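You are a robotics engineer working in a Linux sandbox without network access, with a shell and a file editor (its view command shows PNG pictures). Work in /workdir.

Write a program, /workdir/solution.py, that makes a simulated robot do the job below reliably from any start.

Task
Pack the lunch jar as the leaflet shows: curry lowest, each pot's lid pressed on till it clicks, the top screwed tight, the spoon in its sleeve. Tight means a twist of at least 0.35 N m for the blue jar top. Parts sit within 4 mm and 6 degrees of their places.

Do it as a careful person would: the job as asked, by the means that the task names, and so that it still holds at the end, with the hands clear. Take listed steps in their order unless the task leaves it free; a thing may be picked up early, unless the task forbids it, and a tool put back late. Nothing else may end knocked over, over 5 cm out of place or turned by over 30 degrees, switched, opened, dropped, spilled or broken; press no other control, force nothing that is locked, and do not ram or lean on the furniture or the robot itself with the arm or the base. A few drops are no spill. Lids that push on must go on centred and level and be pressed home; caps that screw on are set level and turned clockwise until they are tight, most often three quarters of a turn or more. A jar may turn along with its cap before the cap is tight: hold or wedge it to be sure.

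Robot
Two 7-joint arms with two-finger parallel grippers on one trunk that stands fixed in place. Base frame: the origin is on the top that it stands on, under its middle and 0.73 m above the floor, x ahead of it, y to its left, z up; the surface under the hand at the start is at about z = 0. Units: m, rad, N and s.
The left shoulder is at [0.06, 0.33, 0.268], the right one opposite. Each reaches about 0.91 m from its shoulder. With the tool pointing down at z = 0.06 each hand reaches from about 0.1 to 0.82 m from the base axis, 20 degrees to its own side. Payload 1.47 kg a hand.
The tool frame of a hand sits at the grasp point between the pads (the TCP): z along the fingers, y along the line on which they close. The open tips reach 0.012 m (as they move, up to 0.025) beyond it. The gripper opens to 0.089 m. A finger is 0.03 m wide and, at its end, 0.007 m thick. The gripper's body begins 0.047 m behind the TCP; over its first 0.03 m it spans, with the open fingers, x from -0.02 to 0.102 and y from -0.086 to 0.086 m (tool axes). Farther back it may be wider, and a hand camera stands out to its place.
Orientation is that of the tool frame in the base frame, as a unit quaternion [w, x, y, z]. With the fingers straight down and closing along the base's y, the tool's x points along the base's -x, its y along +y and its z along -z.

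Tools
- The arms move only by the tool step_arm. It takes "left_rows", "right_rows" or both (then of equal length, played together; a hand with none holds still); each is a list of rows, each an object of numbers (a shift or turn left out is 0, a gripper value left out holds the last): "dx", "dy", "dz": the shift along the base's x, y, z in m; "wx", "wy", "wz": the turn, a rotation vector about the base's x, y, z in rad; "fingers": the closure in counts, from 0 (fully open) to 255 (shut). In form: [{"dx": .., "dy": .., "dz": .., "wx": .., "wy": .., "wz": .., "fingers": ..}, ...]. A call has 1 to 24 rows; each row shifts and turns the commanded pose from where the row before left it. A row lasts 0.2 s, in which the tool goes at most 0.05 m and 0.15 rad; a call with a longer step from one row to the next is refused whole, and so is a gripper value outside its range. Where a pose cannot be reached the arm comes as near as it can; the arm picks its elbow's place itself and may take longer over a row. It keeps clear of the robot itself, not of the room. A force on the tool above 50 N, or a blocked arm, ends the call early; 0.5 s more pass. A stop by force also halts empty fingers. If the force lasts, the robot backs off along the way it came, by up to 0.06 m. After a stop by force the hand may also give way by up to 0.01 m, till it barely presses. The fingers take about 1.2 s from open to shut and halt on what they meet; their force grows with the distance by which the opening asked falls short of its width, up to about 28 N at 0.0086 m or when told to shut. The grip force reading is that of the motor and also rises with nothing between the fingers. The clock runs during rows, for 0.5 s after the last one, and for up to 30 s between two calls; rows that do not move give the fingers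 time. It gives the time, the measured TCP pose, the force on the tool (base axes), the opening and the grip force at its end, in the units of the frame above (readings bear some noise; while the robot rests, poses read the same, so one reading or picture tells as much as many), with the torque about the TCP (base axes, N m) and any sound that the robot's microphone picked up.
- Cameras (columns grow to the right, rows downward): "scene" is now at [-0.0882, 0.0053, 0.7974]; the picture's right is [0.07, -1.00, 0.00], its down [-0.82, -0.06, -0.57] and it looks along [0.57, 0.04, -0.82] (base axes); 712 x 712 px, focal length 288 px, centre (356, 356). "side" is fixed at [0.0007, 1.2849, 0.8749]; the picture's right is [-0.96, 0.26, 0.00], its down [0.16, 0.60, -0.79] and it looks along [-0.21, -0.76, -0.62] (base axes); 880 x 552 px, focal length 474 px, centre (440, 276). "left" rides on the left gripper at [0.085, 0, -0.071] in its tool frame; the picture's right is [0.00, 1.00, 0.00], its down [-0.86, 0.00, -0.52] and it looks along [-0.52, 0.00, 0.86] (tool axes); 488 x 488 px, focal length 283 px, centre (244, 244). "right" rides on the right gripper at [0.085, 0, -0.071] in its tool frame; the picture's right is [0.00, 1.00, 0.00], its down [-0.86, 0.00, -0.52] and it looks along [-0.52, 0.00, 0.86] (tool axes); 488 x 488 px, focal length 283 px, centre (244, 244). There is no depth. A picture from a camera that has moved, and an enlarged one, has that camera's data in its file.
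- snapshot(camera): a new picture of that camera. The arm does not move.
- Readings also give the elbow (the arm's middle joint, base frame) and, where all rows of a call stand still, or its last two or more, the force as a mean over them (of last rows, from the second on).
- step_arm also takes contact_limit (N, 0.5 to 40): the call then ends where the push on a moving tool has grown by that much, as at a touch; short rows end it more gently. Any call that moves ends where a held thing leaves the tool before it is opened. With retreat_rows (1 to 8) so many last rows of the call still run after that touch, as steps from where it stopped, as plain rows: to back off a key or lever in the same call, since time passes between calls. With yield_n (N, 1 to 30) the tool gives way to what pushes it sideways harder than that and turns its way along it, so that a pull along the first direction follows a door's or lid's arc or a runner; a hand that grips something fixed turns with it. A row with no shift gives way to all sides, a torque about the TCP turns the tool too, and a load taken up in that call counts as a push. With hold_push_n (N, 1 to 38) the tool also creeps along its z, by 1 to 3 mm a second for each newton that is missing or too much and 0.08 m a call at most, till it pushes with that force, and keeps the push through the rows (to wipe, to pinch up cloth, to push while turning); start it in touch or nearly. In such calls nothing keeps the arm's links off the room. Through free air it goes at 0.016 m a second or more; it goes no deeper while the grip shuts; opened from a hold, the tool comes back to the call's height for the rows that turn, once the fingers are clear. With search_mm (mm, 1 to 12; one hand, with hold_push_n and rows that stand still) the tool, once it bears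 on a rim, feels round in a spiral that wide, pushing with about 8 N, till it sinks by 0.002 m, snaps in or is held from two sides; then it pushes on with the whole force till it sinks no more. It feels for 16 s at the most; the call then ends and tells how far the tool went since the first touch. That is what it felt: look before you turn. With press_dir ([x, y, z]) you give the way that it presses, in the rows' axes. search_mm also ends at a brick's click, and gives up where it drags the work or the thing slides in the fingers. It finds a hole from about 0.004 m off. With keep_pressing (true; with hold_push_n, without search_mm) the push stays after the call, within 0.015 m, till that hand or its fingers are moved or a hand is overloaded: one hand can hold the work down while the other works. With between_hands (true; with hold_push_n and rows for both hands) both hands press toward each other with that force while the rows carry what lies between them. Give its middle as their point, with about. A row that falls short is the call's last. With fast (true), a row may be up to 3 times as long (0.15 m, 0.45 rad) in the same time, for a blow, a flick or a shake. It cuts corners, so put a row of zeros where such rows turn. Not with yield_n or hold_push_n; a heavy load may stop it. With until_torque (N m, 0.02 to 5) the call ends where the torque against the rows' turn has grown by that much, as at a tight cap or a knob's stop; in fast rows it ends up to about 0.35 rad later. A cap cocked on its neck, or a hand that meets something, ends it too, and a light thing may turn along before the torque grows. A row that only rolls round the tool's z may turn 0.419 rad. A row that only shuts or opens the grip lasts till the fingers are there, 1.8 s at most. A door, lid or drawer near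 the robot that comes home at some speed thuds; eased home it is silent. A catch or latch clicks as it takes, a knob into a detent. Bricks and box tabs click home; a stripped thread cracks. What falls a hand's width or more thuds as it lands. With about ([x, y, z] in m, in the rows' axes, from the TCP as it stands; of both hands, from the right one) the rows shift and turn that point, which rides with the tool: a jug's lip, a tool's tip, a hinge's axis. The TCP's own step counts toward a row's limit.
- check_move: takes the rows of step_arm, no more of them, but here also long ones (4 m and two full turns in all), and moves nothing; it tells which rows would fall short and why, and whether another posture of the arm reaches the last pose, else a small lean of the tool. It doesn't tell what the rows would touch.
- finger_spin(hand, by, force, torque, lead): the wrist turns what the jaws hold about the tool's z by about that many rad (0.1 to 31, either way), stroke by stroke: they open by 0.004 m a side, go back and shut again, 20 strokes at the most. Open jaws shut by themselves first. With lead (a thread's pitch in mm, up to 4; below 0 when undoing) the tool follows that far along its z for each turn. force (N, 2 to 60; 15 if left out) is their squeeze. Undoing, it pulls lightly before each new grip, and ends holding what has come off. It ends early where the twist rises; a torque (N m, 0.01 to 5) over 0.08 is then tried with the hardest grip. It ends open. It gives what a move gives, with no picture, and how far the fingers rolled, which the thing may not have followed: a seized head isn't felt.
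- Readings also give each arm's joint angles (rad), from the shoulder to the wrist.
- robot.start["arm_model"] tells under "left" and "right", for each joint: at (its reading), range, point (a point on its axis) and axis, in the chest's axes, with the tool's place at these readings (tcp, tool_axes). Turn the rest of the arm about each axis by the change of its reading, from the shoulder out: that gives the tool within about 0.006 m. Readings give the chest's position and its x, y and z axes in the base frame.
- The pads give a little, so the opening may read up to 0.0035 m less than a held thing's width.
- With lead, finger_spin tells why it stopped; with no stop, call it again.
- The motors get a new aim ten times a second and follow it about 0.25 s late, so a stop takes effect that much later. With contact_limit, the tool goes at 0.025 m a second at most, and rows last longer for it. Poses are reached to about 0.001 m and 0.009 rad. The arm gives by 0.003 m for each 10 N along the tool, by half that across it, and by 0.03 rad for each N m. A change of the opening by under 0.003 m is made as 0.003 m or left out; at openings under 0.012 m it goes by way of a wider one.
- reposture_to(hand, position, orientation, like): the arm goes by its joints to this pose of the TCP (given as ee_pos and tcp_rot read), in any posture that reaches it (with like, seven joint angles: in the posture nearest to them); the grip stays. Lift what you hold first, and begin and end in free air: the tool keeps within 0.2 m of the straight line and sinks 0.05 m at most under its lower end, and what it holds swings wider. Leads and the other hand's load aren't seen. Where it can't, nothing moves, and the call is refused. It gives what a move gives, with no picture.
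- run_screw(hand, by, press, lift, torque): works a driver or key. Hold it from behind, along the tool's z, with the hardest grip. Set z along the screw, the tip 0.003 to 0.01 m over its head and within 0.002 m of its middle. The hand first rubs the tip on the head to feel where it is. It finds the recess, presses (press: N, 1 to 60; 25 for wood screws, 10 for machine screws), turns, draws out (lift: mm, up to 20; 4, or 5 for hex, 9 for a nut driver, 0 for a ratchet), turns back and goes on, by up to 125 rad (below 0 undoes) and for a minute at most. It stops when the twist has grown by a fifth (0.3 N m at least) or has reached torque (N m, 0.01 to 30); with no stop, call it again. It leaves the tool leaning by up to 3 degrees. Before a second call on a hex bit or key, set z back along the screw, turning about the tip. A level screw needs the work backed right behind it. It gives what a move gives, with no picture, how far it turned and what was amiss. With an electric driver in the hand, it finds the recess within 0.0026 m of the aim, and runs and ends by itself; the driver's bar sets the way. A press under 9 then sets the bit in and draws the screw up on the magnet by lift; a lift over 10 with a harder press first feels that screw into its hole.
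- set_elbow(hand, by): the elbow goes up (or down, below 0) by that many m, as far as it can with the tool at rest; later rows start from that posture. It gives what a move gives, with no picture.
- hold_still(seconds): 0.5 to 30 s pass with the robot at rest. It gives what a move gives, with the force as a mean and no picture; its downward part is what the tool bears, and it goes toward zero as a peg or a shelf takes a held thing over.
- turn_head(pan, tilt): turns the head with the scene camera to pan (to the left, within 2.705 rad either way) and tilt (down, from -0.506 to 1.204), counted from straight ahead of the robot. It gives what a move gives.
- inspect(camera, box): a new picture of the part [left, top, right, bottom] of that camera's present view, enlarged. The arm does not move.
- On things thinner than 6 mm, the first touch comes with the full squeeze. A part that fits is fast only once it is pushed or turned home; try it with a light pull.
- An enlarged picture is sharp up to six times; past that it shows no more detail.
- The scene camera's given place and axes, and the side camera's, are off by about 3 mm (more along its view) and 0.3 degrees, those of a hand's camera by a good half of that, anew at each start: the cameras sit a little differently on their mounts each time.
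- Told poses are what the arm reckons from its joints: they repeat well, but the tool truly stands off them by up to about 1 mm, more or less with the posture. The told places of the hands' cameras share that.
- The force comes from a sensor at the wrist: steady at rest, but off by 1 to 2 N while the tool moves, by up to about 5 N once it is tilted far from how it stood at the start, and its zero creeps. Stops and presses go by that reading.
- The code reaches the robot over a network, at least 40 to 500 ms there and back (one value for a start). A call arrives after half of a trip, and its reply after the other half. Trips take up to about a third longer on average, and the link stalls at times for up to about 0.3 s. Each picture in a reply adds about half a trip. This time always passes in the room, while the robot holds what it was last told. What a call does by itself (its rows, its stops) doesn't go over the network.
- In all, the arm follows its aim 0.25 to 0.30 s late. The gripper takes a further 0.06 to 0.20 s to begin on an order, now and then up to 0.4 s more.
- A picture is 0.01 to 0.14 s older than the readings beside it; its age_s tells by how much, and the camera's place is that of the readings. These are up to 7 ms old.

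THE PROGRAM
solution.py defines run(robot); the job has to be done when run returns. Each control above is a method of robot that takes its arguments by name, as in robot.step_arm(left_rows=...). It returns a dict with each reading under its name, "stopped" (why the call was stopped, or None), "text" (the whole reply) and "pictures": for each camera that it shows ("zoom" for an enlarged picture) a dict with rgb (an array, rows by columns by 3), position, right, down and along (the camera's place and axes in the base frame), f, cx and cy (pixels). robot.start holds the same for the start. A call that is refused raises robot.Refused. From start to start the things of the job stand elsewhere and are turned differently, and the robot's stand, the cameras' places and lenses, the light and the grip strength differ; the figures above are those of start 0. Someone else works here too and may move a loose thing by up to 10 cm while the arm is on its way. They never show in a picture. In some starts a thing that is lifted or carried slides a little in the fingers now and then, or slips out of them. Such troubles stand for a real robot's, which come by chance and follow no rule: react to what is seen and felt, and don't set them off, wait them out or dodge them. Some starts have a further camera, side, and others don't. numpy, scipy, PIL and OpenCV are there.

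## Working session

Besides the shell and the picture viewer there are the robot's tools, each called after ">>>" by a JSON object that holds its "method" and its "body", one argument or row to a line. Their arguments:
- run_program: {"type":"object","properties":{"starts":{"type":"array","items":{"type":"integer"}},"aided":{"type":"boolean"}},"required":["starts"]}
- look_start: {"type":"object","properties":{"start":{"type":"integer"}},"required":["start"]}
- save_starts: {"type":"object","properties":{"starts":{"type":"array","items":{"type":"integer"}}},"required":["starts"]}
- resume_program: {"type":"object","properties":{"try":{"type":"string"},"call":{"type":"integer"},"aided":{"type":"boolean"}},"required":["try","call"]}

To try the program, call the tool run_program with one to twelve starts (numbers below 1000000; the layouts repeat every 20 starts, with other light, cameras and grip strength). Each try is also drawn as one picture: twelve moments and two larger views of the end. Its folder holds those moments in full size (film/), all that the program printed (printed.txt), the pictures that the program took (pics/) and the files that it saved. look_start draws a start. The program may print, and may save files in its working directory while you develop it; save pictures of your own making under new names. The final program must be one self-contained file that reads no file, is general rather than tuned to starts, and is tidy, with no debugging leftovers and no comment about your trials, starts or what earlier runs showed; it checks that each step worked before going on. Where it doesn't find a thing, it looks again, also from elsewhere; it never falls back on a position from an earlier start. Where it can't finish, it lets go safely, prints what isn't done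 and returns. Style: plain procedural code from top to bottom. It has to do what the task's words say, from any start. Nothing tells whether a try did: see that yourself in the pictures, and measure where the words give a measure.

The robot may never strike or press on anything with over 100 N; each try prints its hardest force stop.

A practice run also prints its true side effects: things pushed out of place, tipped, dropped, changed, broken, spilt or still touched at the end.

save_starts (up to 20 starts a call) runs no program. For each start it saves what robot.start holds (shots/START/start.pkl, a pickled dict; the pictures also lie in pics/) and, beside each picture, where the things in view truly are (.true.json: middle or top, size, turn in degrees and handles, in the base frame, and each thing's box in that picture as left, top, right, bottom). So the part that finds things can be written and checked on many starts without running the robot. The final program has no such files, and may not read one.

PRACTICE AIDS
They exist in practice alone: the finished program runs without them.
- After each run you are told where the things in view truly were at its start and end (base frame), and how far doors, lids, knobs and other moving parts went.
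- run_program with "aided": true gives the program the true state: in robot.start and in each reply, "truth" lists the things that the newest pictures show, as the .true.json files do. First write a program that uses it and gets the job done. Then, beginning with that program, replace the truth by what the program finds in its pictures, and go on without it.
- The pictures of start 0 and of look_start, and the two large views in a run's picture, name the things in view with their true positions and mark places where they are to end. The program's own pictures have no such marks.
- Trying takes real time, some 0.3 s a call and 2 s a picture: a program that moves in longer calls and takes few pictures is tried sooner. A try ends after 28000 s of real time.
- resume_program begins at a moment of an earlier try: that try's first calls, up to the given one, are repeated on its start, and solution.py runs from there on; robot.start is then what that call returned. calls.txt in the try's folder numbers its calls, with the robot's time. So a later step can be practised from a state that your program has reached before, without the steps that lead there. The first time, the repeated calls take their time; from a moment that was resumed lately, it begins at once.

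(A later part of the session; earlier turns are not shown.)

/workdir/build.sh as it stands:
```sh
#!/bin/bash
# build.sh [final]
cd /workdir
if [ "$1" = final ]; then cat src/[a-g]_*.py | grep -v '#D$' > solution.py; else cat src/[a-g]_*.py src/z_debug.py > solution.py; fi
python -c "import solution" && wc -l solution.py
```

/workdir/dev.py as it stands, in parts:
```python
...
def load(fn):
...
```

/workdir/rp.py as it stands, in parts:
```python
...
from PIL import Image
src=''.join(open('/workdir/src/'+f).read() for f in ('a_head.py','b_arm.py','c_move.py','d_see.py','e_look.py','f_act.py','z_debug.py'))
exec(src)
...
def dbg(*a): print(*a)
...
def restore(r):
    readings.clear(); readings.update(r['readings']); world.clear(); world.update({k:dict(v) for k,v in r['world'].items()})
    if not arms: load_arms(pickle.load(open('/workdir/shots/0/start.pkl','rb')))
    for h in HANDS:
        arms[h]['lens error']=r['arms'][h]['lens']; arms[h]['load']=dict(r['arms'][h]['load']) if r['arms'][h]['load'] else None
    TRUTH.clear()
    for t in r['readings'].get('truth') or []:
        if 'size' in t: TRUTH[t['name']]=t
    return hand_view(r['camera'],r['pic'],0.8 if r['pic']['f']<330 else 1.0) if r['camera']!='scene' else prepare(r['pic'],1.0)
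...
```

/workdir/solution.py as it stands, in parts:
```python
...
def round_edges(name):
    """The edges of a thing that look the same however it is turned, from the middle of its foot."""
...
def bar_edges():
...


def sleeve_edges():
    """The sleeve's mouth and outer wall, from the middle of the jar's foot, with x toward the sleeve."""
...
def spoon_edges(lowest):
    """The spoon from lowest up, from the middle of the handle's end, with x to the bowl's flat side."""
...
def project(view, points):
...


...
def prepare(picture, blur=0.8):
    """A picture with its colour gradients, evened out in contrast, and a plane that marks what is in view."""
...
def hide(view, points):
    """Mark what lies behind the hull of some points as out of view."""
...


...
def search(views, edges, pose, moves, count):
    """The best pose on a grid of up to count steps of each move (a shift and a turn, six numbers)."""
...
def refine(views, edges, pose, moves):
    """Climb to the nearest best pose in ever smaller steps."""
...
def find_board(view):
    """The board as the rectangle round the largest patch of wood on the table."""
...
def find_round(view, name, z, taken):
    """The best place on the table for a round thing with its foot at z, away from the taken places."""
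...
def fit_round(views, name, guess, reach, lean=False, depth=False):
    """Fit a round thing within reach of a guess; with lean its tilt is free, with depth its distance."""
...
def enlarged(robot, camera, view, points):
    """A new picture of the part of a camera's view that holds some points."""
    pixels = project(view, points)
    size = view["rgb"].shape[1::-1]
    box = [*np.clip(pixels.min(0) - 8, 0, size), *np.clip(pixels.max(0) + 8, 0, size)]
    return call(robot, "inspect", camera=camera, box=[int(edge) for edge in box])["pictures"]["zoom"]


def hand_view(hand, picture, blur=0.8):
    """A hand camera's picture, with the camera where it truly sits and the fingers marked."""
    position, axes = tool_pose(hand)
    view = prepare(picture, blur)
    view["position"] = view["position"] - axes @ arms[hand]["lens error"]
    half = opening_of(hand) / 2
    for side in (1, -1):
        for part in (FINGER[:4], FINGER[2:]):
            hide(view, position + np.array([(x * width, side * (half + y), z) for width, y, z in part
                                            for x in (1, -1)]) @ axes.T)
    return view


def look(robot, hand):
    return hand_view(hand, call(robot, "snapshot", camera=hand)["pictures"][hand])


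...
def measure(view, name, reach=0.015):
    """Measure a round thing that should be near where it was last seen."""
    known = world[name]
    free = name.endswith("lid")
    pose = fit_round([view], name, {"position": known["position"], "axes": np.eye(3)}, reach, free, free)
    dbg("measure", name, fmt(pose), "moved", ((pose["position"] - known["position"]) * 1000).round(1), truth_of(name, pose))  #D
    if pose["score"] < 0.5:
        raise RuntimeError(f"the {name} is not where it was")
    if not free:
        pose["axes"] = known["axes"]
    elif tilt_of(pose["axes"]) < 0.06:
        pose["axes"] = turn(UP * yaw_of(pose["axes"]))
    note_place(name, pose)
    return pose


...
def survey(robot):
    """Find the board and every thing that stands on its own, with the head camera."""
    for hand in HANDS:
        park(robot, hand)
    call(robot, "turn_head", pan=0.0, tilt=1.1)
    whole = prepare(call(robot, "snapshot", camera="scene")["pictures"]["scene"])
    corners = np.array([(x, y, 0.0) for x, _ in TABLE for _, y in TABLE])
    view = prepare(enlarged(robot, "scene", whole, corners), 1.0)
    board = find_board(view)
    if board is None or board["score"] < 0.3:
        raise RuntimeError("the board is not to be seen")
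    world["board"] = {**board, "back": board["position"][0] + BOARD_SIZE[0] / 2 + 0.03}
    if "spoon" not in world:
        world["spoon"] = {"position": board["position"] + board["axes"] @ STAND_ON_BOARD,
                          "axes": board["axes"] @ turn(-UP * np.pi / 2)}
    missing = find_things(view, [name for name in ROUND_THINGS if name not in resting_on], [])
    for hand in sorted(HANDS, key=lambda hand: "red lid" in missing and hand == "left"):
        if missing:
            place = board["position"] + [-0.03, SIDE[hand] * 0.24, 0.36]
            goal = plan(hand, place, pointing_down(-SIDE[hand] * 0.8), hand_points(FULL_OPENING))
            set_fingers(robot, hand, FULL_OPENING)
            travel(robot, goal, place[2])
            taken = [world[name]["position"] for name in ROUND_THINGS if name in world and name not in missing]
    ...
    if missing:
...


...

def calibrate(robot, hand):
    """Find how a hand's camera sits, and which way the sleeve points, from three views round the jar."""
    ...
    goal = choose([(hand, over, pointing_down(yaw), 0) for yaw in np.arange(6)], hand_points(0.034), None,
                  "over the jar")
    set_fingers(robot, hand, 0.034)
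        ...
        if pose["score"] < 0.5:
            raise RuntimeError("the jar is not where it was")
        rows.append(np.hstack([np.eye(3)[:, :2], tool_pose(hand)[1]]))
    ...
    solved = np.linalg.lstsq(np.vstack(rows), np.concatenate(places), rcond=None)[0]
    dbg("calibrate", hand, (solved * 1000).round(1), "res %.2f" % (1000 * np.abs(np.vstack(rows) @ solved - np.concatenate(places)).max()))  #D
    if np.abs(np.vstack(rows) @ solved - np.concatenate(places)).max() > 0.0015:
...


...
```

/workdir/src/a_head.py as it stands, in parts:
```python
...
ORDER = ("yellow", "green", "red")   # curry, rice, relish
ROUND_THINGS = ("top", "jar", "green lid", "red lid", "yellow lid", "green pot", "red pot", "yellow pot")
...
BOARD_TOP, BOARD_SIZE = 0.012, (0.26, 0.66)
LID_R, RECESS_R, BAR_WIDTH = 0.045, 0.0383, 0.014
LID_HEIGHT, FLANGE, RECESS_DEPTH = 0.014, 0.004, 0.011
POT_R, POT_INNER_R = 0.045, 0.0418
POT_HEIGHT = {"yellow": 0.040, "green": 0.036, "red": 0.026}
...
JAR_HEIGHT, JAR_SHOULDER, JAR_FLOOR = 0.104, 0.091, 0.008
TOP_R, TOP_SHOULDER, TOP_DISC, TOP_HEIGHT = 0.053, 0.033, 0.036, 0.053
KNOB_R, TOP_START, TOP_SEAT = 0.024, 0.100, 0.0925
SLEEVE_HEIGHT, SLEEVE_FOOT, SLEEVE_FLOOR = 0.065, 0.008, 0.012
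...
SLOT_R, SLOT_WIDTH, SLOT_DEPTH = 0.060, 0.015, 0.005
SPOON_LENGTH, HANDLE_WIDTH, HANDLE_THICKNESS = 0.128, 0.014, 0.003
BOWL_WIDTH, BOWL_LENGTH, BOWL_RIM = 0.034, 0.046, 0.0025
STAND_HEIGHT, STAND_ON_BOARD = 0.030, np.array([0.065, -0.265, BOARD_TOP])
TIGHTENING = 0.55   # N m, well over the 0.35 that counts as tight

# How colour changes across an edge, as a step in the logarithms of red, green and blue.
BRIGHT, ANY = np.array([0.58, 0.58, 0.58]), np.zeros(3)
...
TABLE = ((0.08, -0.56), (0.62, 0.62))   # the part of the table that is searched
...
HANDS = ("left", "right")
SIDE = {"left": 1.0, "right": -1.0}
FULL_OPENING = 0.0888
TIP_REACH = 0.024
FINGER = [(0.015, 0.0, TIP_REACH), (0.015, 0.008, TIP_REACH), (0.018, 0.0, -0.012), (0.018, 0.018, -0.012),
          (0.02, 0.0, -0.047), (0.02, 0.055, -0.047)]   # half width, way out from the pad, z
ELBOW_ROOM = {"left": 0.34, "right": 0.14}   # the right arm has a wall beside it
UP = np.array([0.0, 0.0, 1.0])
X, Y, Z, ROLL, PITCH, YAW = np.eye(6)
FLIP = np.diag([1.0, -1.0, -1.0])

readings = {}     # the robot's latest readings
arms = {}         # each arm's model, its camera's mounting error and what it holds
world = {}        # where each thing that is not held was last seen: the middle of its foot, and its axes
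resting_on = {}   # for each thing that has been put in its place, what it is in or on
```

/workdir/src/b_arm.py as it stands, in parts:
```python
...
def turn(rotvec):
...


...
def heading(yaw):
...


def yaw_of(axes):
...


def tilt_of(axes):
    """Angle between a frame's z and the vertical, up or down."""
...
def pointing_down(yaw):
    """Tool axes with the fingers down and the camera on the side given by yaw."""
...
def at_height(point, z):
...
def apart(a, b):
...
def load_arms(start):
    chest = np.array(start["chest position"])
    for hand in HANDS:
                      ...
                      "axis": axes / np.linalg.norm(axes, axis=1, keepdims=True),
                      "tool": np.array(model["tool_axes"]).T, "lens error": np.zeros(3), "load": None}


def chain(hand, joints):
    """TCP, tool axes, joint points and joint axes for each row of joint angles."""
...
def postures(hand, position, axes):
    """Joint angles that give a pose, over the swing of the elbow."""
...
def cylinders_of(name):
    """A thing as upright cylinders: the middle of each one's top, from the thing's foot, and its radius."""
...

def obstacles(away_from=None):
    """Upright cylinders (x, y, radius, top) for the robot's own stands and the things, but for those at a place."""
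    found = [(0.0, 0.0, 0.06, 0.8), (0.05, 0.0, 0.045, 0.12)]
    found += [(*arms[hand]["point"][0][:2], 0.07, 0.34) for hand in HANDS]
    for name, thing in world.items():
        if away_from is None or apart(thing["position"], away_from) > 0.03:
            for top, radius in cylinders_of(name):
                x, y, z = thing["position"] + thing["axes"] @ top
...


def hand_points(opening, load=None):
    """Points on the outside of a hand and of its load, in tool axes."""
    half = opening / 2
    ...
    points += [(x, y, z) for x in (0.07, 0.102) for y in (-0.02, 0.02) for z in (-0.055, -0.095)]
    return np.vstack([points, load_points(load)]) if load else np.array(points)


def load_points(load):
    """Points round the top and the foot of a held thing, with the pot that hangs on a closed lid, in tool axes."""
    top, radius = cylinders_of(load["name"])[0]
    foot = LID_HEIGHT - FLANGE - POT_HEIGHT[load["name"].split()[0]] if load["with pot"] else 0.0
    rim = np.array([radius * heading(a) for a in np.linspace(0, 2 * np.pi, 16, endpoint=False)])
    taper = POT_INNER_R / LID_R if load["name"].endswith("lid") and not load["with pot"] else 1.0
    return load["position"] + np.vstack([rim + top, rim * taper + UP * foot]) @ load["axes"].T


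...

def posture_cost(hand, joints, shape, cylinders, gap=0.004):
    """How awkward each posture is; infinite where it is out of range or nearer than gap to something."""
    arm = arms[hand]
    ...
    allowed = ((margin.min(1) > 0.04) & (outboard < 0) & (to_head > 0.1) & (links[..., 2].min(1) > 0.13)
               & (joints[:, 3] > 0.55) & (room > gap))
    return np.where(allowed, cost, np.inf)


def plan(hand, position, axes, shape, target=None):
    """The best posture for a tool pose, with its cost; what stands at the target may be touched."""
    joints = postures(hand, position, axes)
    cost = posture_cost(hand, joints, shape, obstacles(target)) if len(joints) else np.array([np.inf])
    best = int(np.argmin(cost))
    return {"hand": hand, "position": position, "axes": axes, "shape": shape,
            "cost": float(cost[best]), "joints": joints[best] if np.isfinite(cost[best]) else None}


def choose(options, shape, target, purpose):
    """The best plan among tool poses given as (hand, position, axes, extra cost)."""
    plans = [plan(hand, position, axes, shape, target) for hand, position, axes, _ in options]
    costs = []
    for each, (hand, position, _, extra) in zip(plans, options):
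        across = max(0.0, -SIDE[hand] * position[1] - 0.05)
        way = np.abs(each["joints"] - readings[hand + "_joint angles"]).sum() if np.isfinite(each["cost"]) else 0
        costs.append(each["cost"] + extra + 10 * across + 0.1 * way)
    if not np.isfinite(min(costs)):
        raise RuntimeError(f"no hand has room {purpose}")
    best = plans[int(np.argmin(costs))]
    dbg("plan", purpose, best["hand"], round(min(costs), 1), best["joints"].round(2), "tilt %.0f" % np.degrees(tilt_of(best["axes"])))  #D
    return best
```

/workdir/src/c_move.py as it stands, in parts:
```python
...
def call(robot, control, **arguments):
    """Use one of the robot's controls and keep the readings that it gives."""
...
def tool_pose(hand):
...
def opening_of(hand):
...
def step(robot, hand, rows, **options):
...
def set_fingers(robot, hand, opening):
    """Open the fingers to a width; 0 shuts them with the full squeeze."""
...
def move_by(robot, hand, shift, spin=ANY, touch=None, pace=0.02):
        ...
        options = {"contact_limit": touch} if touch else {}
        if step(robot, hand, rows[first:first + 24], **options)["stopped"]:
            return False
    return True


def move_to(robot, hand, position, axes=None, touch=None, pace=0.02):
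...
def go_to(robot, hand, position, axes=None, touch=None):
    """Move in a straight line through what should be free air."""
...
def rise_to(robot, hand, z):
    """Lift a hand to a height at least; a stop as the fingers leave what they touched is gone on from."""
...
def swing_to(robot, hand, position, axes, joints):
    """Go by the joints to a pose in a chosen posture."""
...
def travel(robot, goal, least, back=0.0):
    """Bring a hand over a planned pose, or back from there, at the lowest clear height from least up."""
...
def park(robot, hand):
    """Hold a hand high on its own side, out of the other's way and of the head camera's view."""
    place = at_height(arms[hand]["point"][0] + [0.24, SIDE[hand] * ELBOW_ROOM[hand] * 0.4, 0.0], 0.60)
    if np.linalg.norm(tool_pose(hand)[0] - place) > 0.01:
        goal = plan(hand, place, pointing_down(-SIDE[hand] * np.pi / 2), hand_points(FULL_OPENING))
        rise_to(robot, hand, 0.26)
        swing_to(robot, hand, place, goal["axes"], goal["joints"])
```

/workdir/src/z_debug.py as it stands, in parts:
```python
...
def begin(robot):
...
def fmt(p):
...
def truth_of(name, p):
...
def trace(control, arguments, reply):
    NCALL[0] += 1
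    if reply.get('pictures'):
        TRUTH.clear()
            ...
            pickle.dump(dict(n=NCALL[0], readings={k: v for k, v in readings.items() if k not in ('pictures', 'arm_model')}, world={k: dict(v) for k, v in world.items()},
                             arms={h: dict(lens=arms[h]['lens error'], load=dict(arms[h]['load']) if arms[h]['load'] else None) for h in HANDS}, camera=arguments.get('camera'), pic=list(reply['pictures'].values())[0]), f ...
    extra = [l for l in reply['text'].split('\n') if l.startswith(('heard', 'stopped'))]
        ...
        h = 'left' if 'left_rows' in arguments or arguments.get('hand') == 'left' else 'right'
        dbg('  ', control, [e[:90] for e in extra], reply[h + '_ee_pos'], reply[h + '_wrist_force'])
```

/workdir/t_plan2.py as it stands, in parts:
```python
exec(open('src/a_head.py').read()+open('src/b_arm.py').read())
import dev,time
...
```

```bash
cd /workdir && cp -r src src_v1 && python - <<'E'
def sub(p,pairs):
    s=open(p).read()
    for a,b in pairs:
        assert s.count(a)==1,(p,a,s.count(a))
        s=s.replace(a,b)
    open(p,'w').write(s)
sub('src/a_head.py',[
('''UP = np.array([0.0, 0.0, 1.0])''','''PARKED = np.array([0.0, -0.8, 0.0, 1.3, 0.0, 1.7])   # joint angles, but for the wrist's roll
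UP = np.array([0.0, 0.0, 1.0])'''),
('''arms = {}         # each arm's model, its camera's mounting error and what it holds
world = {}        # where each thing that is not held was last seen: the middle of its foot, and its axes
resting_on = {}   # for each thing that has been put in its place, what it is in or on
''','''arms = {}         # each arm's model and its camera's mounting error
world = {}        # where each thing was last seen: the middle of its foot, and its axes
held = {}         # what is in a hand, and how it sits in the tool's axes
resting_on = {}   # for each thing that has been put in its place, what it is in or on
fastened = set()  # the lids that have clicked, and the top once it is tight
tried = []        # the plans made so far, so that a second try comes from another side
'''),
('''FLIP = np.diag([1.0, -1.0, -1.0])
''','''FLIP = np.diag([1.0, -1.0, -1.0])
YAWS = np.arange(12) * np.pi / 6
''')])
sub('src/b_arm.py',[
(''', "lens error": np.zeros(3), "load": None}''',''', "lens error": np.zeros(3), "calibrated": False}'''),
('''def obstacles(away_from=None):
    """Upright cylinders (x, y, radius, top) for the robot's own stands and the things, but for those at a place."""
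    found = [(0.0, 0.0, 0.06, 0.8), (0.05, 0.0, 0.045, 0.12)]
    found += [(*arms[hand]["point"][0][:2], 0.07, 0.34) for hand in HANDS]
    for name, thing in world.items():
        if away_from is None or apart(thing["position"], away_from) > 0.03:
''','''def base_of(name):
    """The thing at the bottom of the stack that a thing is part of."""
    return base_of(resting_on[name]) if name in resting_on else name


def is_held(name):
    return bool(held) and base_of(name) == base_of(held["name"])


def obstacles(target=None):
    """Upright cylinders (x, y, radius, top) for the head's post and the things, but for a target's stack."""
    found = [(0.0, 0.0, 0.06, 0.8), (0.05, 0.0, 0.045, 0.12)]
    for name, thing in world.items():
        if not is_held(name) and base_of(name) != base_of(target):
'''),
('''def hand_points(opening, load=None):
    """Points on the outside of a hand and of its load, in tool axes."""''','''def hand_points(opening):
    """Points on the outside of a hand, in tool axes."""'''),
('''    return np.vstack([points, load_points(load)]) if load else np.array(points)''','''    return np.array(points)'''),
('''def load_points(load):
    """Points round the top and the foot of a held thing, with the pot that hangs on a closed lid, in tool axes."""
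    top, radius = cylinders_of(load["name"])[0]
    foot = LID_HEIGHT - FLANGE - POT_HEIGHT[load["name"].split()[0]] if load["with pot"] else 0.0
    rim = np.array([radius * heading(a) for a in np.linspace(0, 2 * np.pi, 16, endpoint=False)])
    taper = POT_INNER_R / LID_R if load["name"].endswith("lid") and not load["with pot"] else 1.0
    return load["position"] + np.vstack([rim + top, rim * taper + UP * foot]) @ load["axes"].T
''','''def lid_seat(colour):
    """The height of a closed lid's foot over its pot's foot."""
    return POT_HEIGHT[colour] + FLANGE - LID_HEIGHT


def outline(name):
    """Points round the top and the foot of a thing, with the pot under a lid, from the thing's foot."""
    top, radius = cylinders_of(name)[0]
    rim = np.array([radius * heading(a) for a in np.linspace(0, 2 * np.pi, 16, endpoint=False)])
    foot = rim
    if name.endswith("lid"):
        foot = rim - UP * lid_seat(name.split()[0]) if name in resting_on else rim * POT_INNER_R / LID_R
    return np.vstack([rim + top, foot])


def load_points():
    """The outline of what is held, in tool axes."""
    return held["position"] + outline(held["name"]) @ held["axes"].T
'''),
('''def posture_cost(hand, joints, shape, cylinders, gap=0.004):
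    """How awkward each posture is; infinite where it is out of range or nearer than gap to something."""''','''def posture_cost(hand, joints, shape, cylinders):
    """How awkward each posture is; infinite where it is out of range or too near to something."""'''),
('''(room > gap))''','''(room > 0.004))'''),
('''def plan(hand, position, axes, shape, target=None):
    """The best posture for a tool pose, with its cost; what stands at the target may be touched."""
    joints = postures(hand, position, axes)
    cost = posture_cost(hand, joints, shape, obstacles(target)) if len(joints) else np.array([np.inf])
    best = int(np.argmin(cost))
    return {"hand": hand, "position": position, "axes": axes, "shape": shape,
            "cost": float(cost[best]), "joints": joints[best] if np.isfinite(cost[best]) else None}


def choose(options, shape, target, purpose):
    """The best plan among tool poses given as (hand, position, axes, extra cost)."""
    plans = [plan(hand, position, axes, shape, target) for hand, position, axes, _ in options]
    costs = []
    for each, (hand, position, _, extra) in zip(plans, options):
        across = max(0.0, -SIDE[hand] * position[1] - 0.05)
        way = np.abs(each["joints"] - readings[hand + "_joint angles"]).sum() if np.isfinite(each["cost"]) else 0
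        costs.append(each["cost"] + extra + 10 * across + 0.1 * way)
    if not np.isfinite(min(costs)):
        raise RuntimeError(f"no hand has room {purpose}")
    best = plans[int(np.argmin(costs))]
    dbg("plan", purpose, best["hand"], round(min(costs), 1), best["joints"].round(2), "tilt %.0f" % np.degrees(tilt_of(best["axes"])))  #D
    return best''','''def choose(options, opening, target, purpose):
    """The best plan among tool poses given as (hand, position, axes, extra cost); the target may be touched."""
    shape = np.vstack([hand_points(opening), load_points()]) if held else hand_points(opening)
    cylinders = np.vstack([obstacles(target), [(*arms[hand]["point"][0][:2], 0.065, 0.34) for hand in HANDS]])
    best = {"cost": np.inf}
    for hand, position, axes, extra in options:
        joints = postures(hand, position, axes)
        if len(joints) == 0:
            continue
        across = max(0.0, -SIDE[hand] * position[1] - 0.05)
        repeats = sum(each["purpose"] == purpose and each["hand"] == hand and apart(each["position"], position) < 0.02
                      and np.abs(each["axes"] - axes).max() < 0.06 for each in tried)
        costs = posture_cost(hand, joints, shape, cylinders) + extra + 10 * across + 4 * repeats
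        posture = joints[np.argmin(costs)]
        cost = costs.min() + 0.1 * np.abs(posture - readings[hand + "_joint angles"]).sum()
        if cost < best["cost"]:
            best = {"purpose": purpose, "hand": hand, "position": position, "axes": axes, "joints": posture,
                    "shape": shape, "cost": cost}
    if not np.isfinite(best["cost"]):
        raise RuntimeError(f"no hand has room {purpose}")
    dbg("plan", purpose, best["hand"], round(best["cost"], 1), best["joints"].round(2), "tilt %.0f" % np.degrees(tilt_of(best["axes"])))  #D
    tried.append(best)
    return best


def rolled(goal, roll):
    """An upright plan with the wrist's roll set to an angle."""
    joints = np.append(goal["joints"][:6], roll)
    return {**goal, "joints": joints, "axes": pointing_down(yaw_of(chain(goal["hand"], joints[None])[1][0]))}'''),
])
sub('src/c_move.py',[
('''        if step(robot, hand, rows[first:first + 24], **options)["stopped"]:
            return False
''','''        reply = step(robot, hand, rows[first:first + 24], **options)
        if any("out of reach" in key for key in reply):
            raise RuntimeError(f"the {hand} hand fell short")
        if reply["stopped"]:
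            return False
'''),
('''    """Hold a hand high on its own side, out of the other's way and of the head camera's view."""
    place = at_height(arms[hand]["point"][0] + [0.24, SIDE[hand] * ELBOW_ROOM[hand] * 0.4, 0.0], 0.60)
    if np.linalg.norm(tool_pose(hand)[0] - place) > 0.01:
        goal = plan(hand, place, pointing_down(-SIDE[hand] * np.pi / 2), hand_points(FULL_OPENING))
        rise_to(robot, hand, 0.26)
        swing_to(robot, hand, place, goal["axes"], goal["joints"])''','''    """Draw an arm up and back, out of the other's way and of the head camera's view."""
    joints = np.append(PARKED, np.clip(readings[hand + "_joint angles"][6], -2.0, 2.0))
    tcp, tool, _, _ = chain(hand, joints[None])
    if np.linalg.norm(tool_pose(hand)[0] - tcp[0]) > 0.02:
        rise_to(robot, hand, 0.26)
        swing_to(robot, hand, tcp[0], tool[0], joints)'''),
])
E
cat > src/e_look.py <<'E'


# ---------------------------------------------------------------- looking

def enlarged(robot, camera, view, points):
    """A new picture of the part of a camera's view that holds some points."""
    pixels = project(view, points)
    size = view["rgb"].shape[1::-1]
    box = [*np.clip(pixels.min(0) - 8, 0, size), *np.clip(pixels.max(0) + 8, 0, size)]
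    return call(robot, "inspect", camera=camera, box=[int(edge) for edge in box])["pictures"]["zoom"]


def hand_view(hand, picture, blur=0.8):
    """A hand camera's picture, with the camera where it truly sits and the fingers marked."""
    position, axes = tool_pose(hand)
    view = prepare(picture, blur)
    view["position"] = view["position"] - axes @ arms[hand]["lens error"]
    half = opening_of(hand) / 2
    for side in (1, -1):
        for part in (FINGER[:4], FINGER[2:]):
            hide(view, position + np.array([(x * width, side * (half + y), z) for width, y, z in part
                                            for x in (1, -1)]) @ axes.T)
    return view


def look(robot, hand):
    return hand_view(hand, call(robot, "snapshot", camera=hand)["pictures"][hand])


def hide_load(view):
    if held:
        position, axes = tool_pose(held["hand"])
        hide(view, position + load_points() @ axes.T)
    return view


def uppermost(name):
    """What shows of a pot or the jar from above: its lid or top, the pot that sticks out, or itself."""
    covers = ("top", "red lid") if name == "jar" else (name.replace("pot", "lid"),)
    return next((cover for cover in covers if base_of(cover) == name), name)


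def shift_stack(name, shift):
    """Note that a thing has moved, and with it all of the stack that it is part of."""
    for other, thing in world.items():
        if base_of(other) == base_of(name):
            thing["position"] = thing["position"] + shift


def note_place(name, pose):
    """Note where a thing was seen; far from its last place, it has taken its stack along."""
    known = world.setdefault(name, dict(pose))
    if apart(pose["position"], known["position"]) > 0.005:
        shift_stack(name, at_height(pose["position"] - known["position"], 0.0))
    known["position"] = pose["position"]
    if name.endswith("lid"):
        known["axes"] = pose["axes"] if tilt_of(pose["axes"]) > 0.06 else turn(UP * yaw_of(pose["axes"]))


def measure(view, name, reach=0.015, least=0.5):
    """Measure a round thing that should be within reach of where it was last seen."""
    known = world[name]
    free = name.endswith("lid")
    pose = fit_round([view], name, {"position": known["position"], "axes": np.eye(3)}, reach, free, free)
    dbg("measure", name, fmt(pose), "moved", ((pose["position"] - known["position"]) * 1000).round(1), truth_of(name, pose))  #D
    if pose["score"] < least:
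        raise RuntimeError(f"the {name} is not where it was")
    note_place(name, pose)
    return dict(known)


def measure_load(view):
    """Measure how a held lid or top sits in the fingers.  Gives the view with what that hides marked."""
    position, axes = tool_pose(held["hand"])
    edges = round_edges(held["name"])
    if held["name"].endswith("lid"):
        edges = np.concatenate([edges, bar_edges()])
    x, y, z = (np.append(axis, ANY) for axis in axes.T)
    pitch, roll = np.append(ANY, axes[:, 1]), np.append(ANY, axes[:, 0])
    pose = {"position": position + axes @ held["position"], "axes": axes @ held["axes"]}
    pose = search([view], edges, pose, [0.0012 * x, 0.001 * z, 0.035 * pitch], 7)
    pose = refine([view], edges, pose, [0.001 * x, 0.001 * y, 0.001 * z, 0.02 * pitch, 0.01 * roll])
    dbg("load", held["name"], "%.2f" % pose["score"], ((pose["position"] - position) @ axes * 1000).round(1), "tilt", np.degrees((axes.T @ pose["axes"])[:2, 2]).round(1), "w", opening_of(held["hand"]), truth_of(held["name"], pose))  #D
    if pose["score"] < 0.4:
        raise RuntimeError(f"the {held['name']} does not sit right in the fingers")
    held.update(position=(pose["position"] - position) @ axes, axes=axes.T @ pose["axes"])
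    return hide_load(view)


def go_to_lookout(robot, hand, side, yaw):
    """Hold a hand's camera high over one end of the board, or over its middle."""
    place = world["board"]["position"] + [0.0, 0.2 * side, 0.33] - 0.035 * heading(yaw)
    options = [(hand, place + [x, 0.0, 0.0], pointing_down(yaw), 50 * x) for x in (0.0, 0.03, 0.06)]
    travel(robot, choose(options, opening_of(hand), None, "over the board"), place[2])


def find_things(view, names, missing):
    """Note where the missing ones among some things are.  Gives those that the picture does not show."""
    for name in missing:
        taken = [world[other]["position"] for other in names if other not in missing]
        pose = find_round(view, name, world[name]["position"][2] if name in resting_on else BOARD_TOP, taken)
        dbg("found", name, fmt(pose), truth_of(name, pose))  #D
        if pose["score"] > 0.45:
            note_place(name, pose)
            missing = [other for other in missing if other != name]
    return missing


def survey(robot):
    """Find the board and each thing or stack on it: with the head camera, then with those of the hands."""
    for hand in HANDS:
        if hand == held.get("hand"):
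            go_to_lookout(robot, hand, SIDE[hand], 0.0)
        else:
            park(robot, hand)
    call(robot, "turn_head", pan=0.0, tilt=1.1)
    whole = prepare(call(robot, "snapshot", camera="scene")["pictures"]["scene"])
    corners = np.array([(x, y, 0.0) for x, _ in TABLE for _, y in TABLE])
    view = hide_load(prepare(enlarged(robot, "scene", whole, corners), 1.0))
    if "board" not in world:
        board = find_board(view)
        if board is None or board["score"] < 0.3:
            raise RuntimeError("the board is not to be seen")
        world["board"] = {**board, "back": board["position"][0] + BOARD_SIZE[0] / 2 + 0.03}
        world["spoon"] = {"position": board["position"] + board["axes"] @ STAND_ON_BOARD,
                          "axes": board["axes"] @ turn(-UP * np.pi / 2)}
    showing = [uppermost(name) for name in ROUND_THINGS if name not in resting_on and not is_held(name)]
    names = [name for name in ROUND_THINGS if name in showing]
    missing = find_things(view, names, names)
    for side, yaw in ((1, 0.0), (-1, 0.0), (0, 0.0), (1, 2.5), (-1, -2.5)):
        if missing:
            hand = held.get("hand") or ("left" if side > 0 else "right")
            go_to_lookout(robot, hand, side, yaw)
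            missing = find_things(hide_load(look(robot, hand)), names, missing)
    if missing:
        raise RuntimeError("not to be seen: " + ", ".join(missing))


def views_round_jar(robot, hand):
    """Three views of the jar from all sides, each with the tool's axes."""
    over = world["jar"]["position"] + UP * (JAR_HEIGHT + 0.1)
    goal = choose([(hand, over, pointing_down(yaw), 0) for yaw in YAWS], 0.034, None, "over the jar")
    set_fingers(robot, hand, 0.034)
    views = []
    for roll in (-2.1, 0.0, 2.1):
        travel(robot, rolled(goal, roll), over[2])
        views.append({**look(robot, hand), "tool": tool_pose(hand)[1]})
    return views


def find_sleeve(views):
    """Note which way the jar's sleeve points."""
    pose = search(views, sleeve_edges(), world["jar"], [0.015 * YAW], 210)
    dbg("sleeve", fmt(pose), truth_of("jar", pose))  #D
    if pose["score"] < 0.3:
        raise RuntimeError("the jar's sleeve is not to be seen")
    world["jar"]["axes"] = pose["axes"]


def calibrate(robot, hand):
    """Find how a hand's camera sits on its mount: the jar must be at one place in views from all sides."""
    views = views_round_jar(robot, hand)
    poses = [fit_round([view], "jar", world["jar"], 0.018, depth=True) for view in views]
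    terms = np.vstack([np.hstack([np.eye(3)[:, :2], view["tool"]]) for view in views])
    places = np.concatenate([pose["position"] - UP * BOARD_TOP for pose in poses])
    solved = np.linalg.lstsq(terms, places, rcond=None)[0]
    dbg("calibrate", hand, (solved * 1000).round(1), "res %.2f" % (1000 * np.abs(terms @ solved - places).max()))  #D
    if min(pose["score"] for pose in poses) < 0.5 or np.abs(terms @ solved - places).max() > 0.0015:
        raise RuntimeError("the jar is not where it was")
    note_place("jar", {"position": at_height(solved, BOARD_TOP)})
    find_sleeve([{**view, "position": view["position"] - view["tool"] @ solved[2:]} for view in views])
    arms[hand].update({"lens error": solved[2:], "calibrated": True})
E
cat > src/f_act.py <<'E'


# ---------------------------------------------------------------- handling

def weight_on(robot, hand):
    """The downward pull on a hand at rest, from the sensor's own zero."""
    return -call(robot, "hold_still", seconds=0.5)[hand + "_mean force"][2]


def lift_by(robot, hand, height):
    rise_to(robot, hand, tool_pose(hand)[0][2] + height)


def facing(down, toward):
    """Tool axes with the fingers along one direction and the camera's side nearest to another."""
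    x = toward - down * (toward @ down)
    x /= np.linalg.norm(x)
    return np.column_stack([x, np.cross(down, x), down])


def lid_grip(lid, axes, depth):
    """Where the TCP goes for the fingertips to be a depth into a lid's recess."""
    lean = np.abs(lid["axes"][:, 2] @ axes)
    tips = lid["position"] + lid["axes"][:, 2] * (LID_HEIGHT - depth + 0.015 * lean[0] + 0.017 * lean[1])
    return tips - axes[:, 2] * TIP_REACH


def lid_options(name, depth, leans):
    """Tool poses astride a lid's bar: square to the lid or, at a cost, leaning clear of an arm's stand."""
    lid = world[name]
    normal, bar = lid["axes"][:, 2], lid["axes"][:, 0]
    shoulder = min((arms[hand]["point"][0] for hand in HANDS), key=lambda point: apart(point, lid["position"]))
    away = at_height(lid["position"] - shoulder, 0.0) / apart(shoulder, lid["position"])
    options = []
    for upright in [normal] + [turn(np.cross(UP, away) * lean) @ UP for lean in leans]:
        for sense in (1, -1):
            axes = facing(-upright, sense * bar)
            lean = np.abs(normal @ axes)
            options += [(hand, lid_grip(lid, axes, depth), axes, 25 * lean[0] + 40 * lean[1]) for hand in HANDS]
    return options


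def hover_over_lid(robot, name, depth, leans, purpose):
    """Hold open fingers over a lid's bar and measure the lid.  Gives the hand."""
    for _ in range(3):
        goal = choose(lid_options(name, depth, leans), LID_OPENING, name, purpose)
        hand, before = goal["hand"], world[name]["axes"]
        travel(robot, goal, goal["position"][2] + 0.09)
        set_fingers(robot, hand, LID_OPENING)
        axes = measure(look(robot, hand), name)["axes"]
        if abs(axes[:, 0] @ before[:, 0]) > 0.97 and axes[:, 2] @ before[:, 2] > 0.99:
            return hand
    raise RuntimeError(f"the {name} keeps changing")


def straddle_bar(robot, hand, name, depth):
    """Bring hovering fingers down on both sides of a lid's bar, with one more look on the way."""
    axes = tool_pose(hand)[1]
    for height in (0.035, 0.0):
        bar = world[name]["axes"][:, 0]
        axes = facing(axes[:, 2], bar * np.sign(bar @ axes[:, 0]))
        position = lid_grip(world[name], axes, depth)
        if height:
            go_to(robot, hand, position - axes[:, 2] * height, axes, touch=6)
            measure(look(robot, hand), name, 0.004)
    move_to(robot, hand, position, axes, touch=3, pace=0.003)
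    if np.linalg.norm(tool_pose(hand)[0] - position) > 0.004:
        raise RuntimeError(f"the fingers met something at the {name}")


def grip(robot, hand, name, width):
    """Shut the fingers on a thing and note how it sits in them."""
    set_fingers(robot, hand, 0.0)
    if abs(opening_of(hand) - width) > 0.004:
        set_fingers(robot, hand, min(FULL_OPENING, max(width, opening_of(hand)) + 0.01))
        raise RuntimeError(f"the fingers did not close on the {name}")
    position, axes = tool_pose(hand)
    held.update(hand=hand, name=name, width=opening_of(hand),
                position=(world[name]["position"] - position) @ axes, axes=axes.T @ world[name]["axes"])


def release(robot, opening):
    """Open the fingers and note where what they held now stands."""
    hand, name = held["hand"], held["name"]
    position, axes = tool_pose(hand)
    shift_stack(name, position + axes @ held["position"] - world[name]["position"])
    world[name]["axes"] = axes @ held["axes"]
    held.clear()
    set_fingers(robot, hand, opening)


def holding_pose(position, yaw):
    """The tool pose that puts the load level at a place."""
    axes = turn(UP * yaw) @ held["axes"].T
    return position - axes @ held["position"], axes


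def plan_placing(target, position, yaws, purpose):
    """The plan that sets the load at a place, turned by one of the yaws (each with its cost), and that yaw."""
    options = [(held["hand"], *holding_pose(position, yaw), cost) for yaw, cost in yaws]
    goal = choose(options, held["width"], target, purpose)
    return goal, yaw_of(goal["axes"] @ held["axes"])


def bring_over(robot, target, seat, entry, yaws):
    """Hold a round load level just over a round target.

    Seat and entry are the heights of the load's foot over the target's foot when it is home and when it
    first comes level with the target's rim.  Gives the yaw that the load is held at.
    """
    hand, cover = held["hand"], uppermost(target)
    goal, yaw = plan_placing(target, world[target]["position"] + UP * seat, yaws, f"to place the {held['name']}")
    travel(robot, goal, goal["position"][2] + entry - seat + 0.045, back=0.05)
    measure(measure_load(look(robot, hand)), cover, least=0.45)
    position, axes = holding_pose(world[target]["position"] + UP * (entry + 0.012), yaw)
    go_to(robot, hand, at_height(position, tool_pose(hand)[0][2]), axes)
    for _ in range(4):
        go_to(robot, hand, position, axes, touch=6)
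        view = measure_load(look(robot, hand))
        if cover != target:
            hide(view, world[cover]["position"] + outline(cover)[:16])
        measure(view, target, 0.004, least=0.25)
        position, axes = holding_pose(world[target]["position"] + UP * (entry + 0.012), yaw)
        if apart(position, tool_pose(hand)[0]) < 0.002 and axes[:, 2] @ tool_pose(hand)[1][:, 2] > np.cos(0.03):
            return yaw
    raise RuntimeError(f"the {held['name']} does not stay put in the fingers")


def lower_load(robot, position, yaw, touch, pace):
    """Lower the load toward a place till it touches.  Gives how far its foot is still over that place."""
    hand = held["hand"]
    goal, axes = holding_pose(position, yaw)
    move_to(robot, hand, goal, axes, touch, pace)
    if opening_of(hand) < held["width"] - 0.004:
        raise RuntimeError(f"the {held['name']} slipped from the fingers")
    return tool_pose(hand)[0][2] - goal[2]


# ---------------------------------------------------------------- the steps of the job

def take_lid(robot, colour):
    """Lift a lid by its bar; the weight tells whether its pot comes with it."""
    lid, pot = colour + " lid", colour + " pot"
    depth, leans = (0.0075, (0.0, 0.09)) if lid in fastened else (0.009, (0.0, 0.09, 0.18, 0.26))
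    hand = hover_over_lid(robot, lid, depth, leans, f"to lift the {pot if lid in fastened else lid}")
    straddle_bar(robot, hand, lid, depth)
    empty = weight_on(robot, hand)
    grip(robot, hand, lid, BAR_WIDTH)
    go_to(robot, hand, tool_pose(hand)[0] + UP * 0.03)
    weight = weight_on(robot, hand) - empty
    dbg("weight", round(weight, 2))  #D
    if weight > 1.1:
        resting_on[lid] = pot
        fastened.add(lid)
    else:
        resting_on.pop(lid, None)
        fastened.discard(lid)
    measure_load(look(robot, hand))


def set_lid(robot, colour):
    """Take a lid by its bar and let it settle into its pot."""
    lid, pot = colour + " lid", colour + " pot"
    if not held:
        take_lid(robot, colour)
    if lid in fastened:
        return
    hand = held["hand"]
    yaw = bring_over(robot, pot, lid_seat(colour), POT_HEIGHT[colour], [(yaw, 0) for yaw in YAWS])
    seat = world[pot]["position"] + UP * lid_seat(colour)
    short = lower_load(robot, seat, yaw, 2, 0.0015)
    dbg("lid short", round(short, 4))  #D
    if short > 0.013:
        raise RuntimeError(f"the {lid} met something over its pot")
    release(robot, LID_OPENING)
    world[lid] = {"position": seat + UP * 0.001, "axes": turn(UP * yaw)}
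    resting_on[lid] = pot
    lift_by(robot, hand, 0.04)


def press_lid(robot, colour):
    """See that a lid lies level in its pot, and press it home with both fingertips till it clicks."""
    lid, pot = colour + " lid", colour + " pot"
    hand = hover_over_lid(robot, lid, RECESS_DEPTH, (), f"to press the {lid}")
    if tilt_of(world[lid]["axes"]) > 0.08 or world[lid]["position"][2] > BOARD_TOP + lid_seat(colour) + 0.005:
        del resting_on[lid]
        raise RuntimeError(f"the {lid} lies askew on the {pot}")
    straddle_bar(robot, hand, lid, RECESS_DEPTH)
    for force in (20, 28):
        if "snap" in step(robot, hand, [{}] * 8, hold_push_n=force, yield_n=1)["text"]:
            fastened.add(lid)
            break
    lift_by(robot, hand, 0.04)
    if lid not in fastened:
        del resting_on[lid]
        raise RuntimeError(f"the {lid} did not click")


def stow_pot(robot, colour):
    """Carry a closed pot by its lid's bar and stand it in the jar, the bar in line with the sleeve."""
    lid, pot = colour + " lid", colour + " pot"
    if not held:
        take_lid(robot, colour)
    if lid not in fastened:
        raise RuntimeError(f"the {lid} came off its pot")
    hand, sleeve = held["hand"], yaw_of(world["jar"]["axes"])
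    seat = JAR_FLOOR + sum(POT_HEIGHT[each] + FLANGE for each in ORDER[:ORDER.index(colour)]) + lid_seat(colour)
    yaws = [(sleeve, 0), (sleeve + np.pi, 0)] + [(yaw, 12) for yaw in YAWS]
    yaw = bring_over(robot, "jar", seat, JAR_HEIGHT + lid_seat(colour), yaws)
    home = world["jar"]["position"] + UP * seat
    lowest = home + UP * max(-0.002, BOARD_TOP + JAR_HEIGHT - DEEPEST_IN_JAR - holding_pose(home, yaw)[0][2])
    if lower_load(robot, lowest + UP * 0.009, yaw, 4, 0.004) > 0.003:
        raise RuntimeError(f"the {pot} caught in the jar")
    short = lower_load(robot, lowest, yaw, 2, 0.001)
    dbg("pot short", round(short, 4), tool_pose(hand)[0])  #D
    release(robot, 0.019)
    shift_stack(lid, UP * (home[2] - world[lid]["position"][2]))
    resting_on[pot] = "jar"
    rise_to(robot, hand, BOARD_TOP + JAR_HEIGHT + 0.07)
    try: measure(look(robot, hand), lid, 0.003)  #D
    except RuntimeError: pass  #D


def reach_top(robot, purpose, roll=None):
    """Bring open fingers down round the top's knob, looking twice on the way.  Gives the hand."""
    reach = UP * (TOP_DISC + TIP_REACH + 0.0005)
    options = [(hand, world["top"]["position"] + reach, pointing_down(yaw), 0) for hand in HANDS for yaw in YAWS]
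    goal = choose(options, KNOB_OPENING, "top", purpose)
    goal = goal if roll is None else rolled(goal, roll)
    hand = goal["hand"]
    travel(robot, goal, goal["position"][2] + 0.09)
    set_fingers(robot, hand, KNOB_OPENING)
    position = measure(look(robot, hand), "top")["position"] + reach
    go_to(robot, hand, position + UP * 0.035, goal["axes"], touch=6)
    position = measure(look(robot, hand), "top", 0.004)["position"] + reach
    move_to(robot, hand, position, goal["axes"], touch=4, pace=0.004)
    if np.linalg.norm(tool_pose(hand)[0] - position) > 0.004:
        raise RuntimeError("the fingers met something at the top")
    return hand


def set_top(robot):
    """Take the top by its knob and stand it level on the jar's neck."""
    if not held:
        hand = reach_top(robot, "to lift the top")
        grip(robot, hand, "top", 2 * KNOB_R)
        go_to(robot, hand, tool_pose(hand)[0] + UP * 0.03)
        measure_load(look(robot, hand))
    hand, stack = held["hand"], JAR_FLOOR + sum(POT_HEIGHT.values()) + 3 * FLANGE
    yaw = bring_over(robot, "jar", TOP_START, stack, [(yaw, 0) for yaw in YAWS])
    home = world["jar"]["position"] + UP * TOP_START
    if lower_load(robot, home + UP * 0.008, yaw, 4, 0.004) > 0.003:
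        raise RuntimeError("the top caught on the pots")
    short = lower_load(robot, home - UP * 0.003, yaw, 2.5, 0.001) - 0.003
    dbg("top short", round(short, 4), tool_pose(hand)[0])  #D
    if short > 0.0025:
        raise RuntimeError("the top caught on the jar's rim")
    release(robot, KNOB_OPENING)
    world["top"] = {"position": home, "axes": np.eye(3)}
    resting_on["top"] = "jar"
    lift_by(robot, hand, 0.04)


def screw_top(robot):
    """Turn the top clockwise, stroke by stroke, till the wrist reads a tight twist."""
    hand = reach_top(robot, "to turn the top", roll=2.2)
    axis, axes = tool_pose(hand)
    for _ in range(8):
        free = readings[hand + "_torque"][2]
        set_fingers(robot, hand, 0.0)
        if abs(opening_of(hand) - 2 * KNOB_R) > 0.004:
            set_fingers(robot, hand, KNOB_OPENING)
            raise RuntimeError("the fingers did not close on the top's knob")
        first = yaw_of(tool_pose(hand)[1])
        step(robot, hand, [{"wz": -0.15}] * 24, hold_push_n=6, until_torque=0.2)
        twist = readings[hand + "_torque"][2] - free
        dbg("stroke", tool_pose(hand)[0], round(twist, 2), readings[hand + "_wrist_force"], round(np.degrees(first - yaw_of(tool_pose(hand)[1]))) % 360)  #D
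        for _ in range(5):
            if not 0.2 < twist < TIGHTENING:
                break
            more = min(0.2, (TIGHTENING + 0.05 - twist) / 1.5)
            step(robot, hand, [{"wz": -more / 3}] * 3 + [{}] * 2, hold_push_n=12)
            twist = readings[hand + "_torque"][2] - free
            dbg("twist", tool_pose(hand)[0], round(twist, 2), readings[hand + "_wrist_force"], round(np.degrees(first - yaw_of(tool_pose(hand)[1]))) % 360)  #D
        z = tool_pose(hand)[0][2]
        turned = (first - yaw_of(tool_pose(hand)[1]) + 0.3) % (2 * np.pi) - 0.3
        set_fingers(robot, hand, KNOB_OPENING)
        if twist >= TIGHTENING:
            break
        move_to(robot, hand, at_height(axis, z))
        step(robot, hand, [{"wz": turned / 12}] * 12)
        move_to(robot, hand, at_height(axis, z), axes)
    rise_to(robot, hand, z + 0.05)
    world["top"]["position"] = world["top"]["position"] + UP * (z - axis[2])
    if twist < TIGHTENING:
        raise RuntimeError("the top did not get tight")
    fastened.add("top")
    find_sleeve(views_round_jar(robot, hand))


def measure_held_spoon(robot):
    """Measure how the spoon hangs in the fingers.  Gives an enlarged view with the spoon marked."""
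    hand = held["hand"]
    position, axes = tool_pose(hand)
    around = np.array([(x, y, z) for x in (-0.03, 0.02) for y in (-0.025, 0.025) for z in (-0.005, 0.18)])
    view = hand_view(hand, enlarged(robot, hand, look(robot, hand), position + around @ axes.T), 1.0)
    x, y, z = (np.append(axis, ANY) for axis in axes.T)
    pose = {"position": position + axes @ held["position"], "axes": axes @ held["axes"]}
    swings = [np.append(np.cross(axis, pose["position"] - position), axis) for axis in axes.T[:2]]
    pose = search([view], spoon_edges(0.0), pose, [0.0007 * y, 0.006 * swings[0], 0.008 * swings[1], 0.0012 * z], 4)
    pose = refine([view], spoon_edges(0.0), pose, [0.0005 * x, 0.0005 * y, 0.0005 * z, *(0.004 * np.array(swings))])
    dbg("load spoon", "%.2f" % pose["score"], ((pose["position"] - position) @ axes * 1000).round(1), "tilt", np.degrees((axes.T @ pose["axes"])[:2, 2]).round(1), "w", opening_of(hand), truth_of("spoon", pose))  #D
    if pose["score"] < 0.3:
        raise RuntimeError("the spoon does not sit right in the fingers")
    held.update(position=(pose["position"] - position) @ axes, axes=axes.T @ pose["axes"])
    hide(view, pose["position"] + spoon_edges(0.0)[:, 0] @ pose["axes"].T)
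    return view


def take_spoon(robot):
    """Draw the spoon from its stand by the edges of its bowl."""
    grasp = np.array([0.011, 0.0, SPOON_LENGTH - 0.016])
    spoon = world["spoon"]
    options = [(hand, spoon["position"] + spoon["axes"] @ grasp, spoon["axes"] @ FLIP, 0) for hand in HANDS]
    goal = choose(options, 0.056, "spoon", "to lift the spoon")
    hand = goal["hand"]
    travel(robot, goal, goal["position"][2] + 0.065)
    set_fingers(robot, hand, 0.056)
    for height in (0.035, 0.0):
        view = look(robot, hand)
        spoon = search([view], spoon_edges(STAND_HEIGHT), spoon, [0.001 * X, 0.001 * Y], 15)
        spoon = refine([view], spoon_edges(STAND_HEIGHT), spoon, [0.001 * X, 0.001 * Y])
        dbg("spoon", fmt(spoon), truth_of("spoon", spoon))  #D
        if spoon["score"] < 0.3:
            raise RuntimeError("the spoon is not in its stand")
        go_to(robot, hand, spoon["position"] + spoon["axes"] @ grasp + UP * height, spoon["axes"] @ FLIP, touch=4)
    world["spoon"] = spoon
    grip(robot, hand, "spoon", BOWL_WIDTH)
    go_to(robot, hand, tool_pose(hand)[0] + UP * (STAND_HEIGHT + 0.015), touch=8)
    measure_held_spoon(robot)


def sheathe_spoon(robot):
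    """Lower the spoon's handle into the sleeve, the dome of its bowl toward the jar."""
    if not held:
        take_spoon(robot)
    hand, jar = held["hand"], world["jar"]
    home = jar["position"] + jar["axes"] @ [SLOT_R, 0, SLEEVE_FLOOR]
    goal, yaw = plan_placing("jar", home, [(yaw_of(jar["axes"]), 0)], "to place the spoon")
    travel(robot, goal, goal["position"][2] + SLEEVE_HEIGHT)
    for _ in range(6):
        mouth = jar["position"] + jar["axes"] @ [SLOT_R, 0, SLEEVE_HEIGHT]
        go_to(robot, hand, *holding_pose(mouth + UP * 0.012, yaw), touch=3)
        view = measure_held_spoon(robot)
        jar = search([view], sleeve_edges(), jar, [0.0005 * X, 0.0005 * Y], 12)
        jar = refine([view], sleeve_edges(), jar, [0.0005 * X, 0.0005 * Y])
        dbg("sleeve", fmt(jar), truth_of("jar", jar))  #D
        mouth = jar["position"] + jar["axes"] @ [SLOT_R, 0, SLEEVE_HEIGHT]
        if apart(holding_pose(mouth, yaw)[0], tool_pose(hand)[0]) > 0.002:
            continue
        move_to(robot, hand, *holding_pose(mouth + UP * 0.003, yaw), touch=2, pace=0.003)
        dbg("off", ((tool_pose(hand)[0] - holding_pose(mouth, yaw)[0]) @ jar["axes"] * 1000).round(1))  #D
        if lower_load(robot, mouth - UP * 0.008, yaw, 1.5, 0.001) < 0.003:
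            break
    else:
        raise RuntimeError("the spoon does not go into the sleeve")
    short = lower_load(robot, at_height(mouth, home[2] + 0.001), yaw, 3, 0.003)
    dbg("spoon short", round(short, 4), tool_pose(hand)[0])  #D
    release(robot, 0.05)
    resting_on["spoon"] = "jar"
    rise_to(robot, hand, 0.22)
E
cat > src/g_run.py <<'E'


# ---------------------------------------------------------------- the job

def still_to_do():
    """The steps that are left, in their order: each one's words, its function and what that takes."""
    steps = [(f"set up the {hand} hand's camera", calibrate, hand)
             for hand in reversed(HANDS) if not arms[hand]["calibrated"]]
    for colour in ORDER:
        lid, pot = colour + " lid", colour + " pot"
        if lid not in resting_on:
            steps.append((f"set the {lid} on its pot", set_lid, colour))
        if lid not in fastened:
            steps.append((f"press the {lid} home", press_lid, colour))
        if pot not in resting_on:
            steps.append((f"stand the {pot} in the jar", stow_pot, colour))
    if "top" not in resting_on:
        steps.append(("set the top on the jar", set_top))
    if "top" not in fastened:
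        steps.append(("screw the top tight", screw_top))
    if "spoon" not in resting_on:
        steps.append(("put the spoon in its sleeve", sheathe_spoon))
    return steps


def back_off(robot):
    """After a trouble, note whether the load is gone, and lift the hands clear."""
    if held and opening_of(held["hand"]) < held["width"] - 0.004:
        name = held["name"]
        shift = tool_pose(held["hand"])[0] - world[name]["position"]
        shift_stack(name, at_height(shift, BOARD_TOP - world[base_of(name)]["position"][2]))
        held.clear()
    for hand in HANDS:
        rise_to(robot, hand, 0.22)


def run(robot):
    readings.update(robot.start)
    load_arms(robot.start)
    begin(robot)  #D
    for _ in range(TRIES):
        try:
            back_off(robot)
            survey(robot)
            while still_to_do():
                _, action, *arguments = still_to_do()[0]
                action(robot, *arguments)
            break
        except RuntimeError as trouble:
            print(f"Trouble: {trouble}"[:120])
            dbg("TROUBLE", trouble)  #D
    try:
        for hand in HANDS:
            park(robot, hand)
    except RuntimeError as trouble:
        print(f"Trouble: {trouble}")
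    for words, *_ in still_to_do():
        print("Not done:", words)
E
python - <<'E'
p='/workdir/src/a_head.py'; s=open(p).read()
s=s.replace('''TIGHTENING = 0.55   # N m, well over the 0.35 that counts as tight
''','''TIGHTENING = 0.55   # N m, well over the 0.35 that counts as tight
TRIES = 6
''').replace('''FULL_OPENING = 0.0888
TIP_REACH = 0.024
''','''FULL_OPENING, LID_OPENING, KNOB_OPENING = 0.0888, 0.028, 0.066
TIP_REACH = 0.024        # how far the half-shut fingertips stand out from the TCP
DEEPEST_IN_JAR = 0.033   # how far the TCP can go under the jar's rim before the fingers' links meet it
''')
open(p,'w').write(s)
p='/workdir/src/z_debug.py'; s=open(p).read()
s=s.replace("""arms={h: dict(lens=arms[h]['lens error'], load=dict(arms[h]['load']) if arms[h]['load'] else None) for h in HANDS}""","""arms={h: dict(lens=arms[h]['lens error']) for h in HANDS}, held=dict(held), resting_on=dict(resting_on), fastened=set(fastened)""")
s=s.replace("[e[:90] for e in extra]","[e[:80] for e in extra]").replace("reply[h + '_wrist_force'])","reply[h + '_wrist_force'], reply[h + '_gripper_width'])")
open(p,'w').write(s)
p='/workdir/rp.py'; s=open(p).read()
s=s.replace("'f_act.py',","'f_act.py','g_run.py',").replace("""; arms[h]['load']=dict(r['arms'][h]['load']) if r['arms'][h]['load'] else None""","""
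    held.clear(); held.update(r.get('held',{})); resting_on.clear(); resting_on.update(r.get('resting_on',{})); fastened.clear(); fastened.update(r.get('fastened',()))""")
open(p,'w').write(s)
E
./build.sh && python -m pyflakes solution.py 2>&1 | head
```

```text
1248 solution.py
python3.13: No module named pyflakes
```

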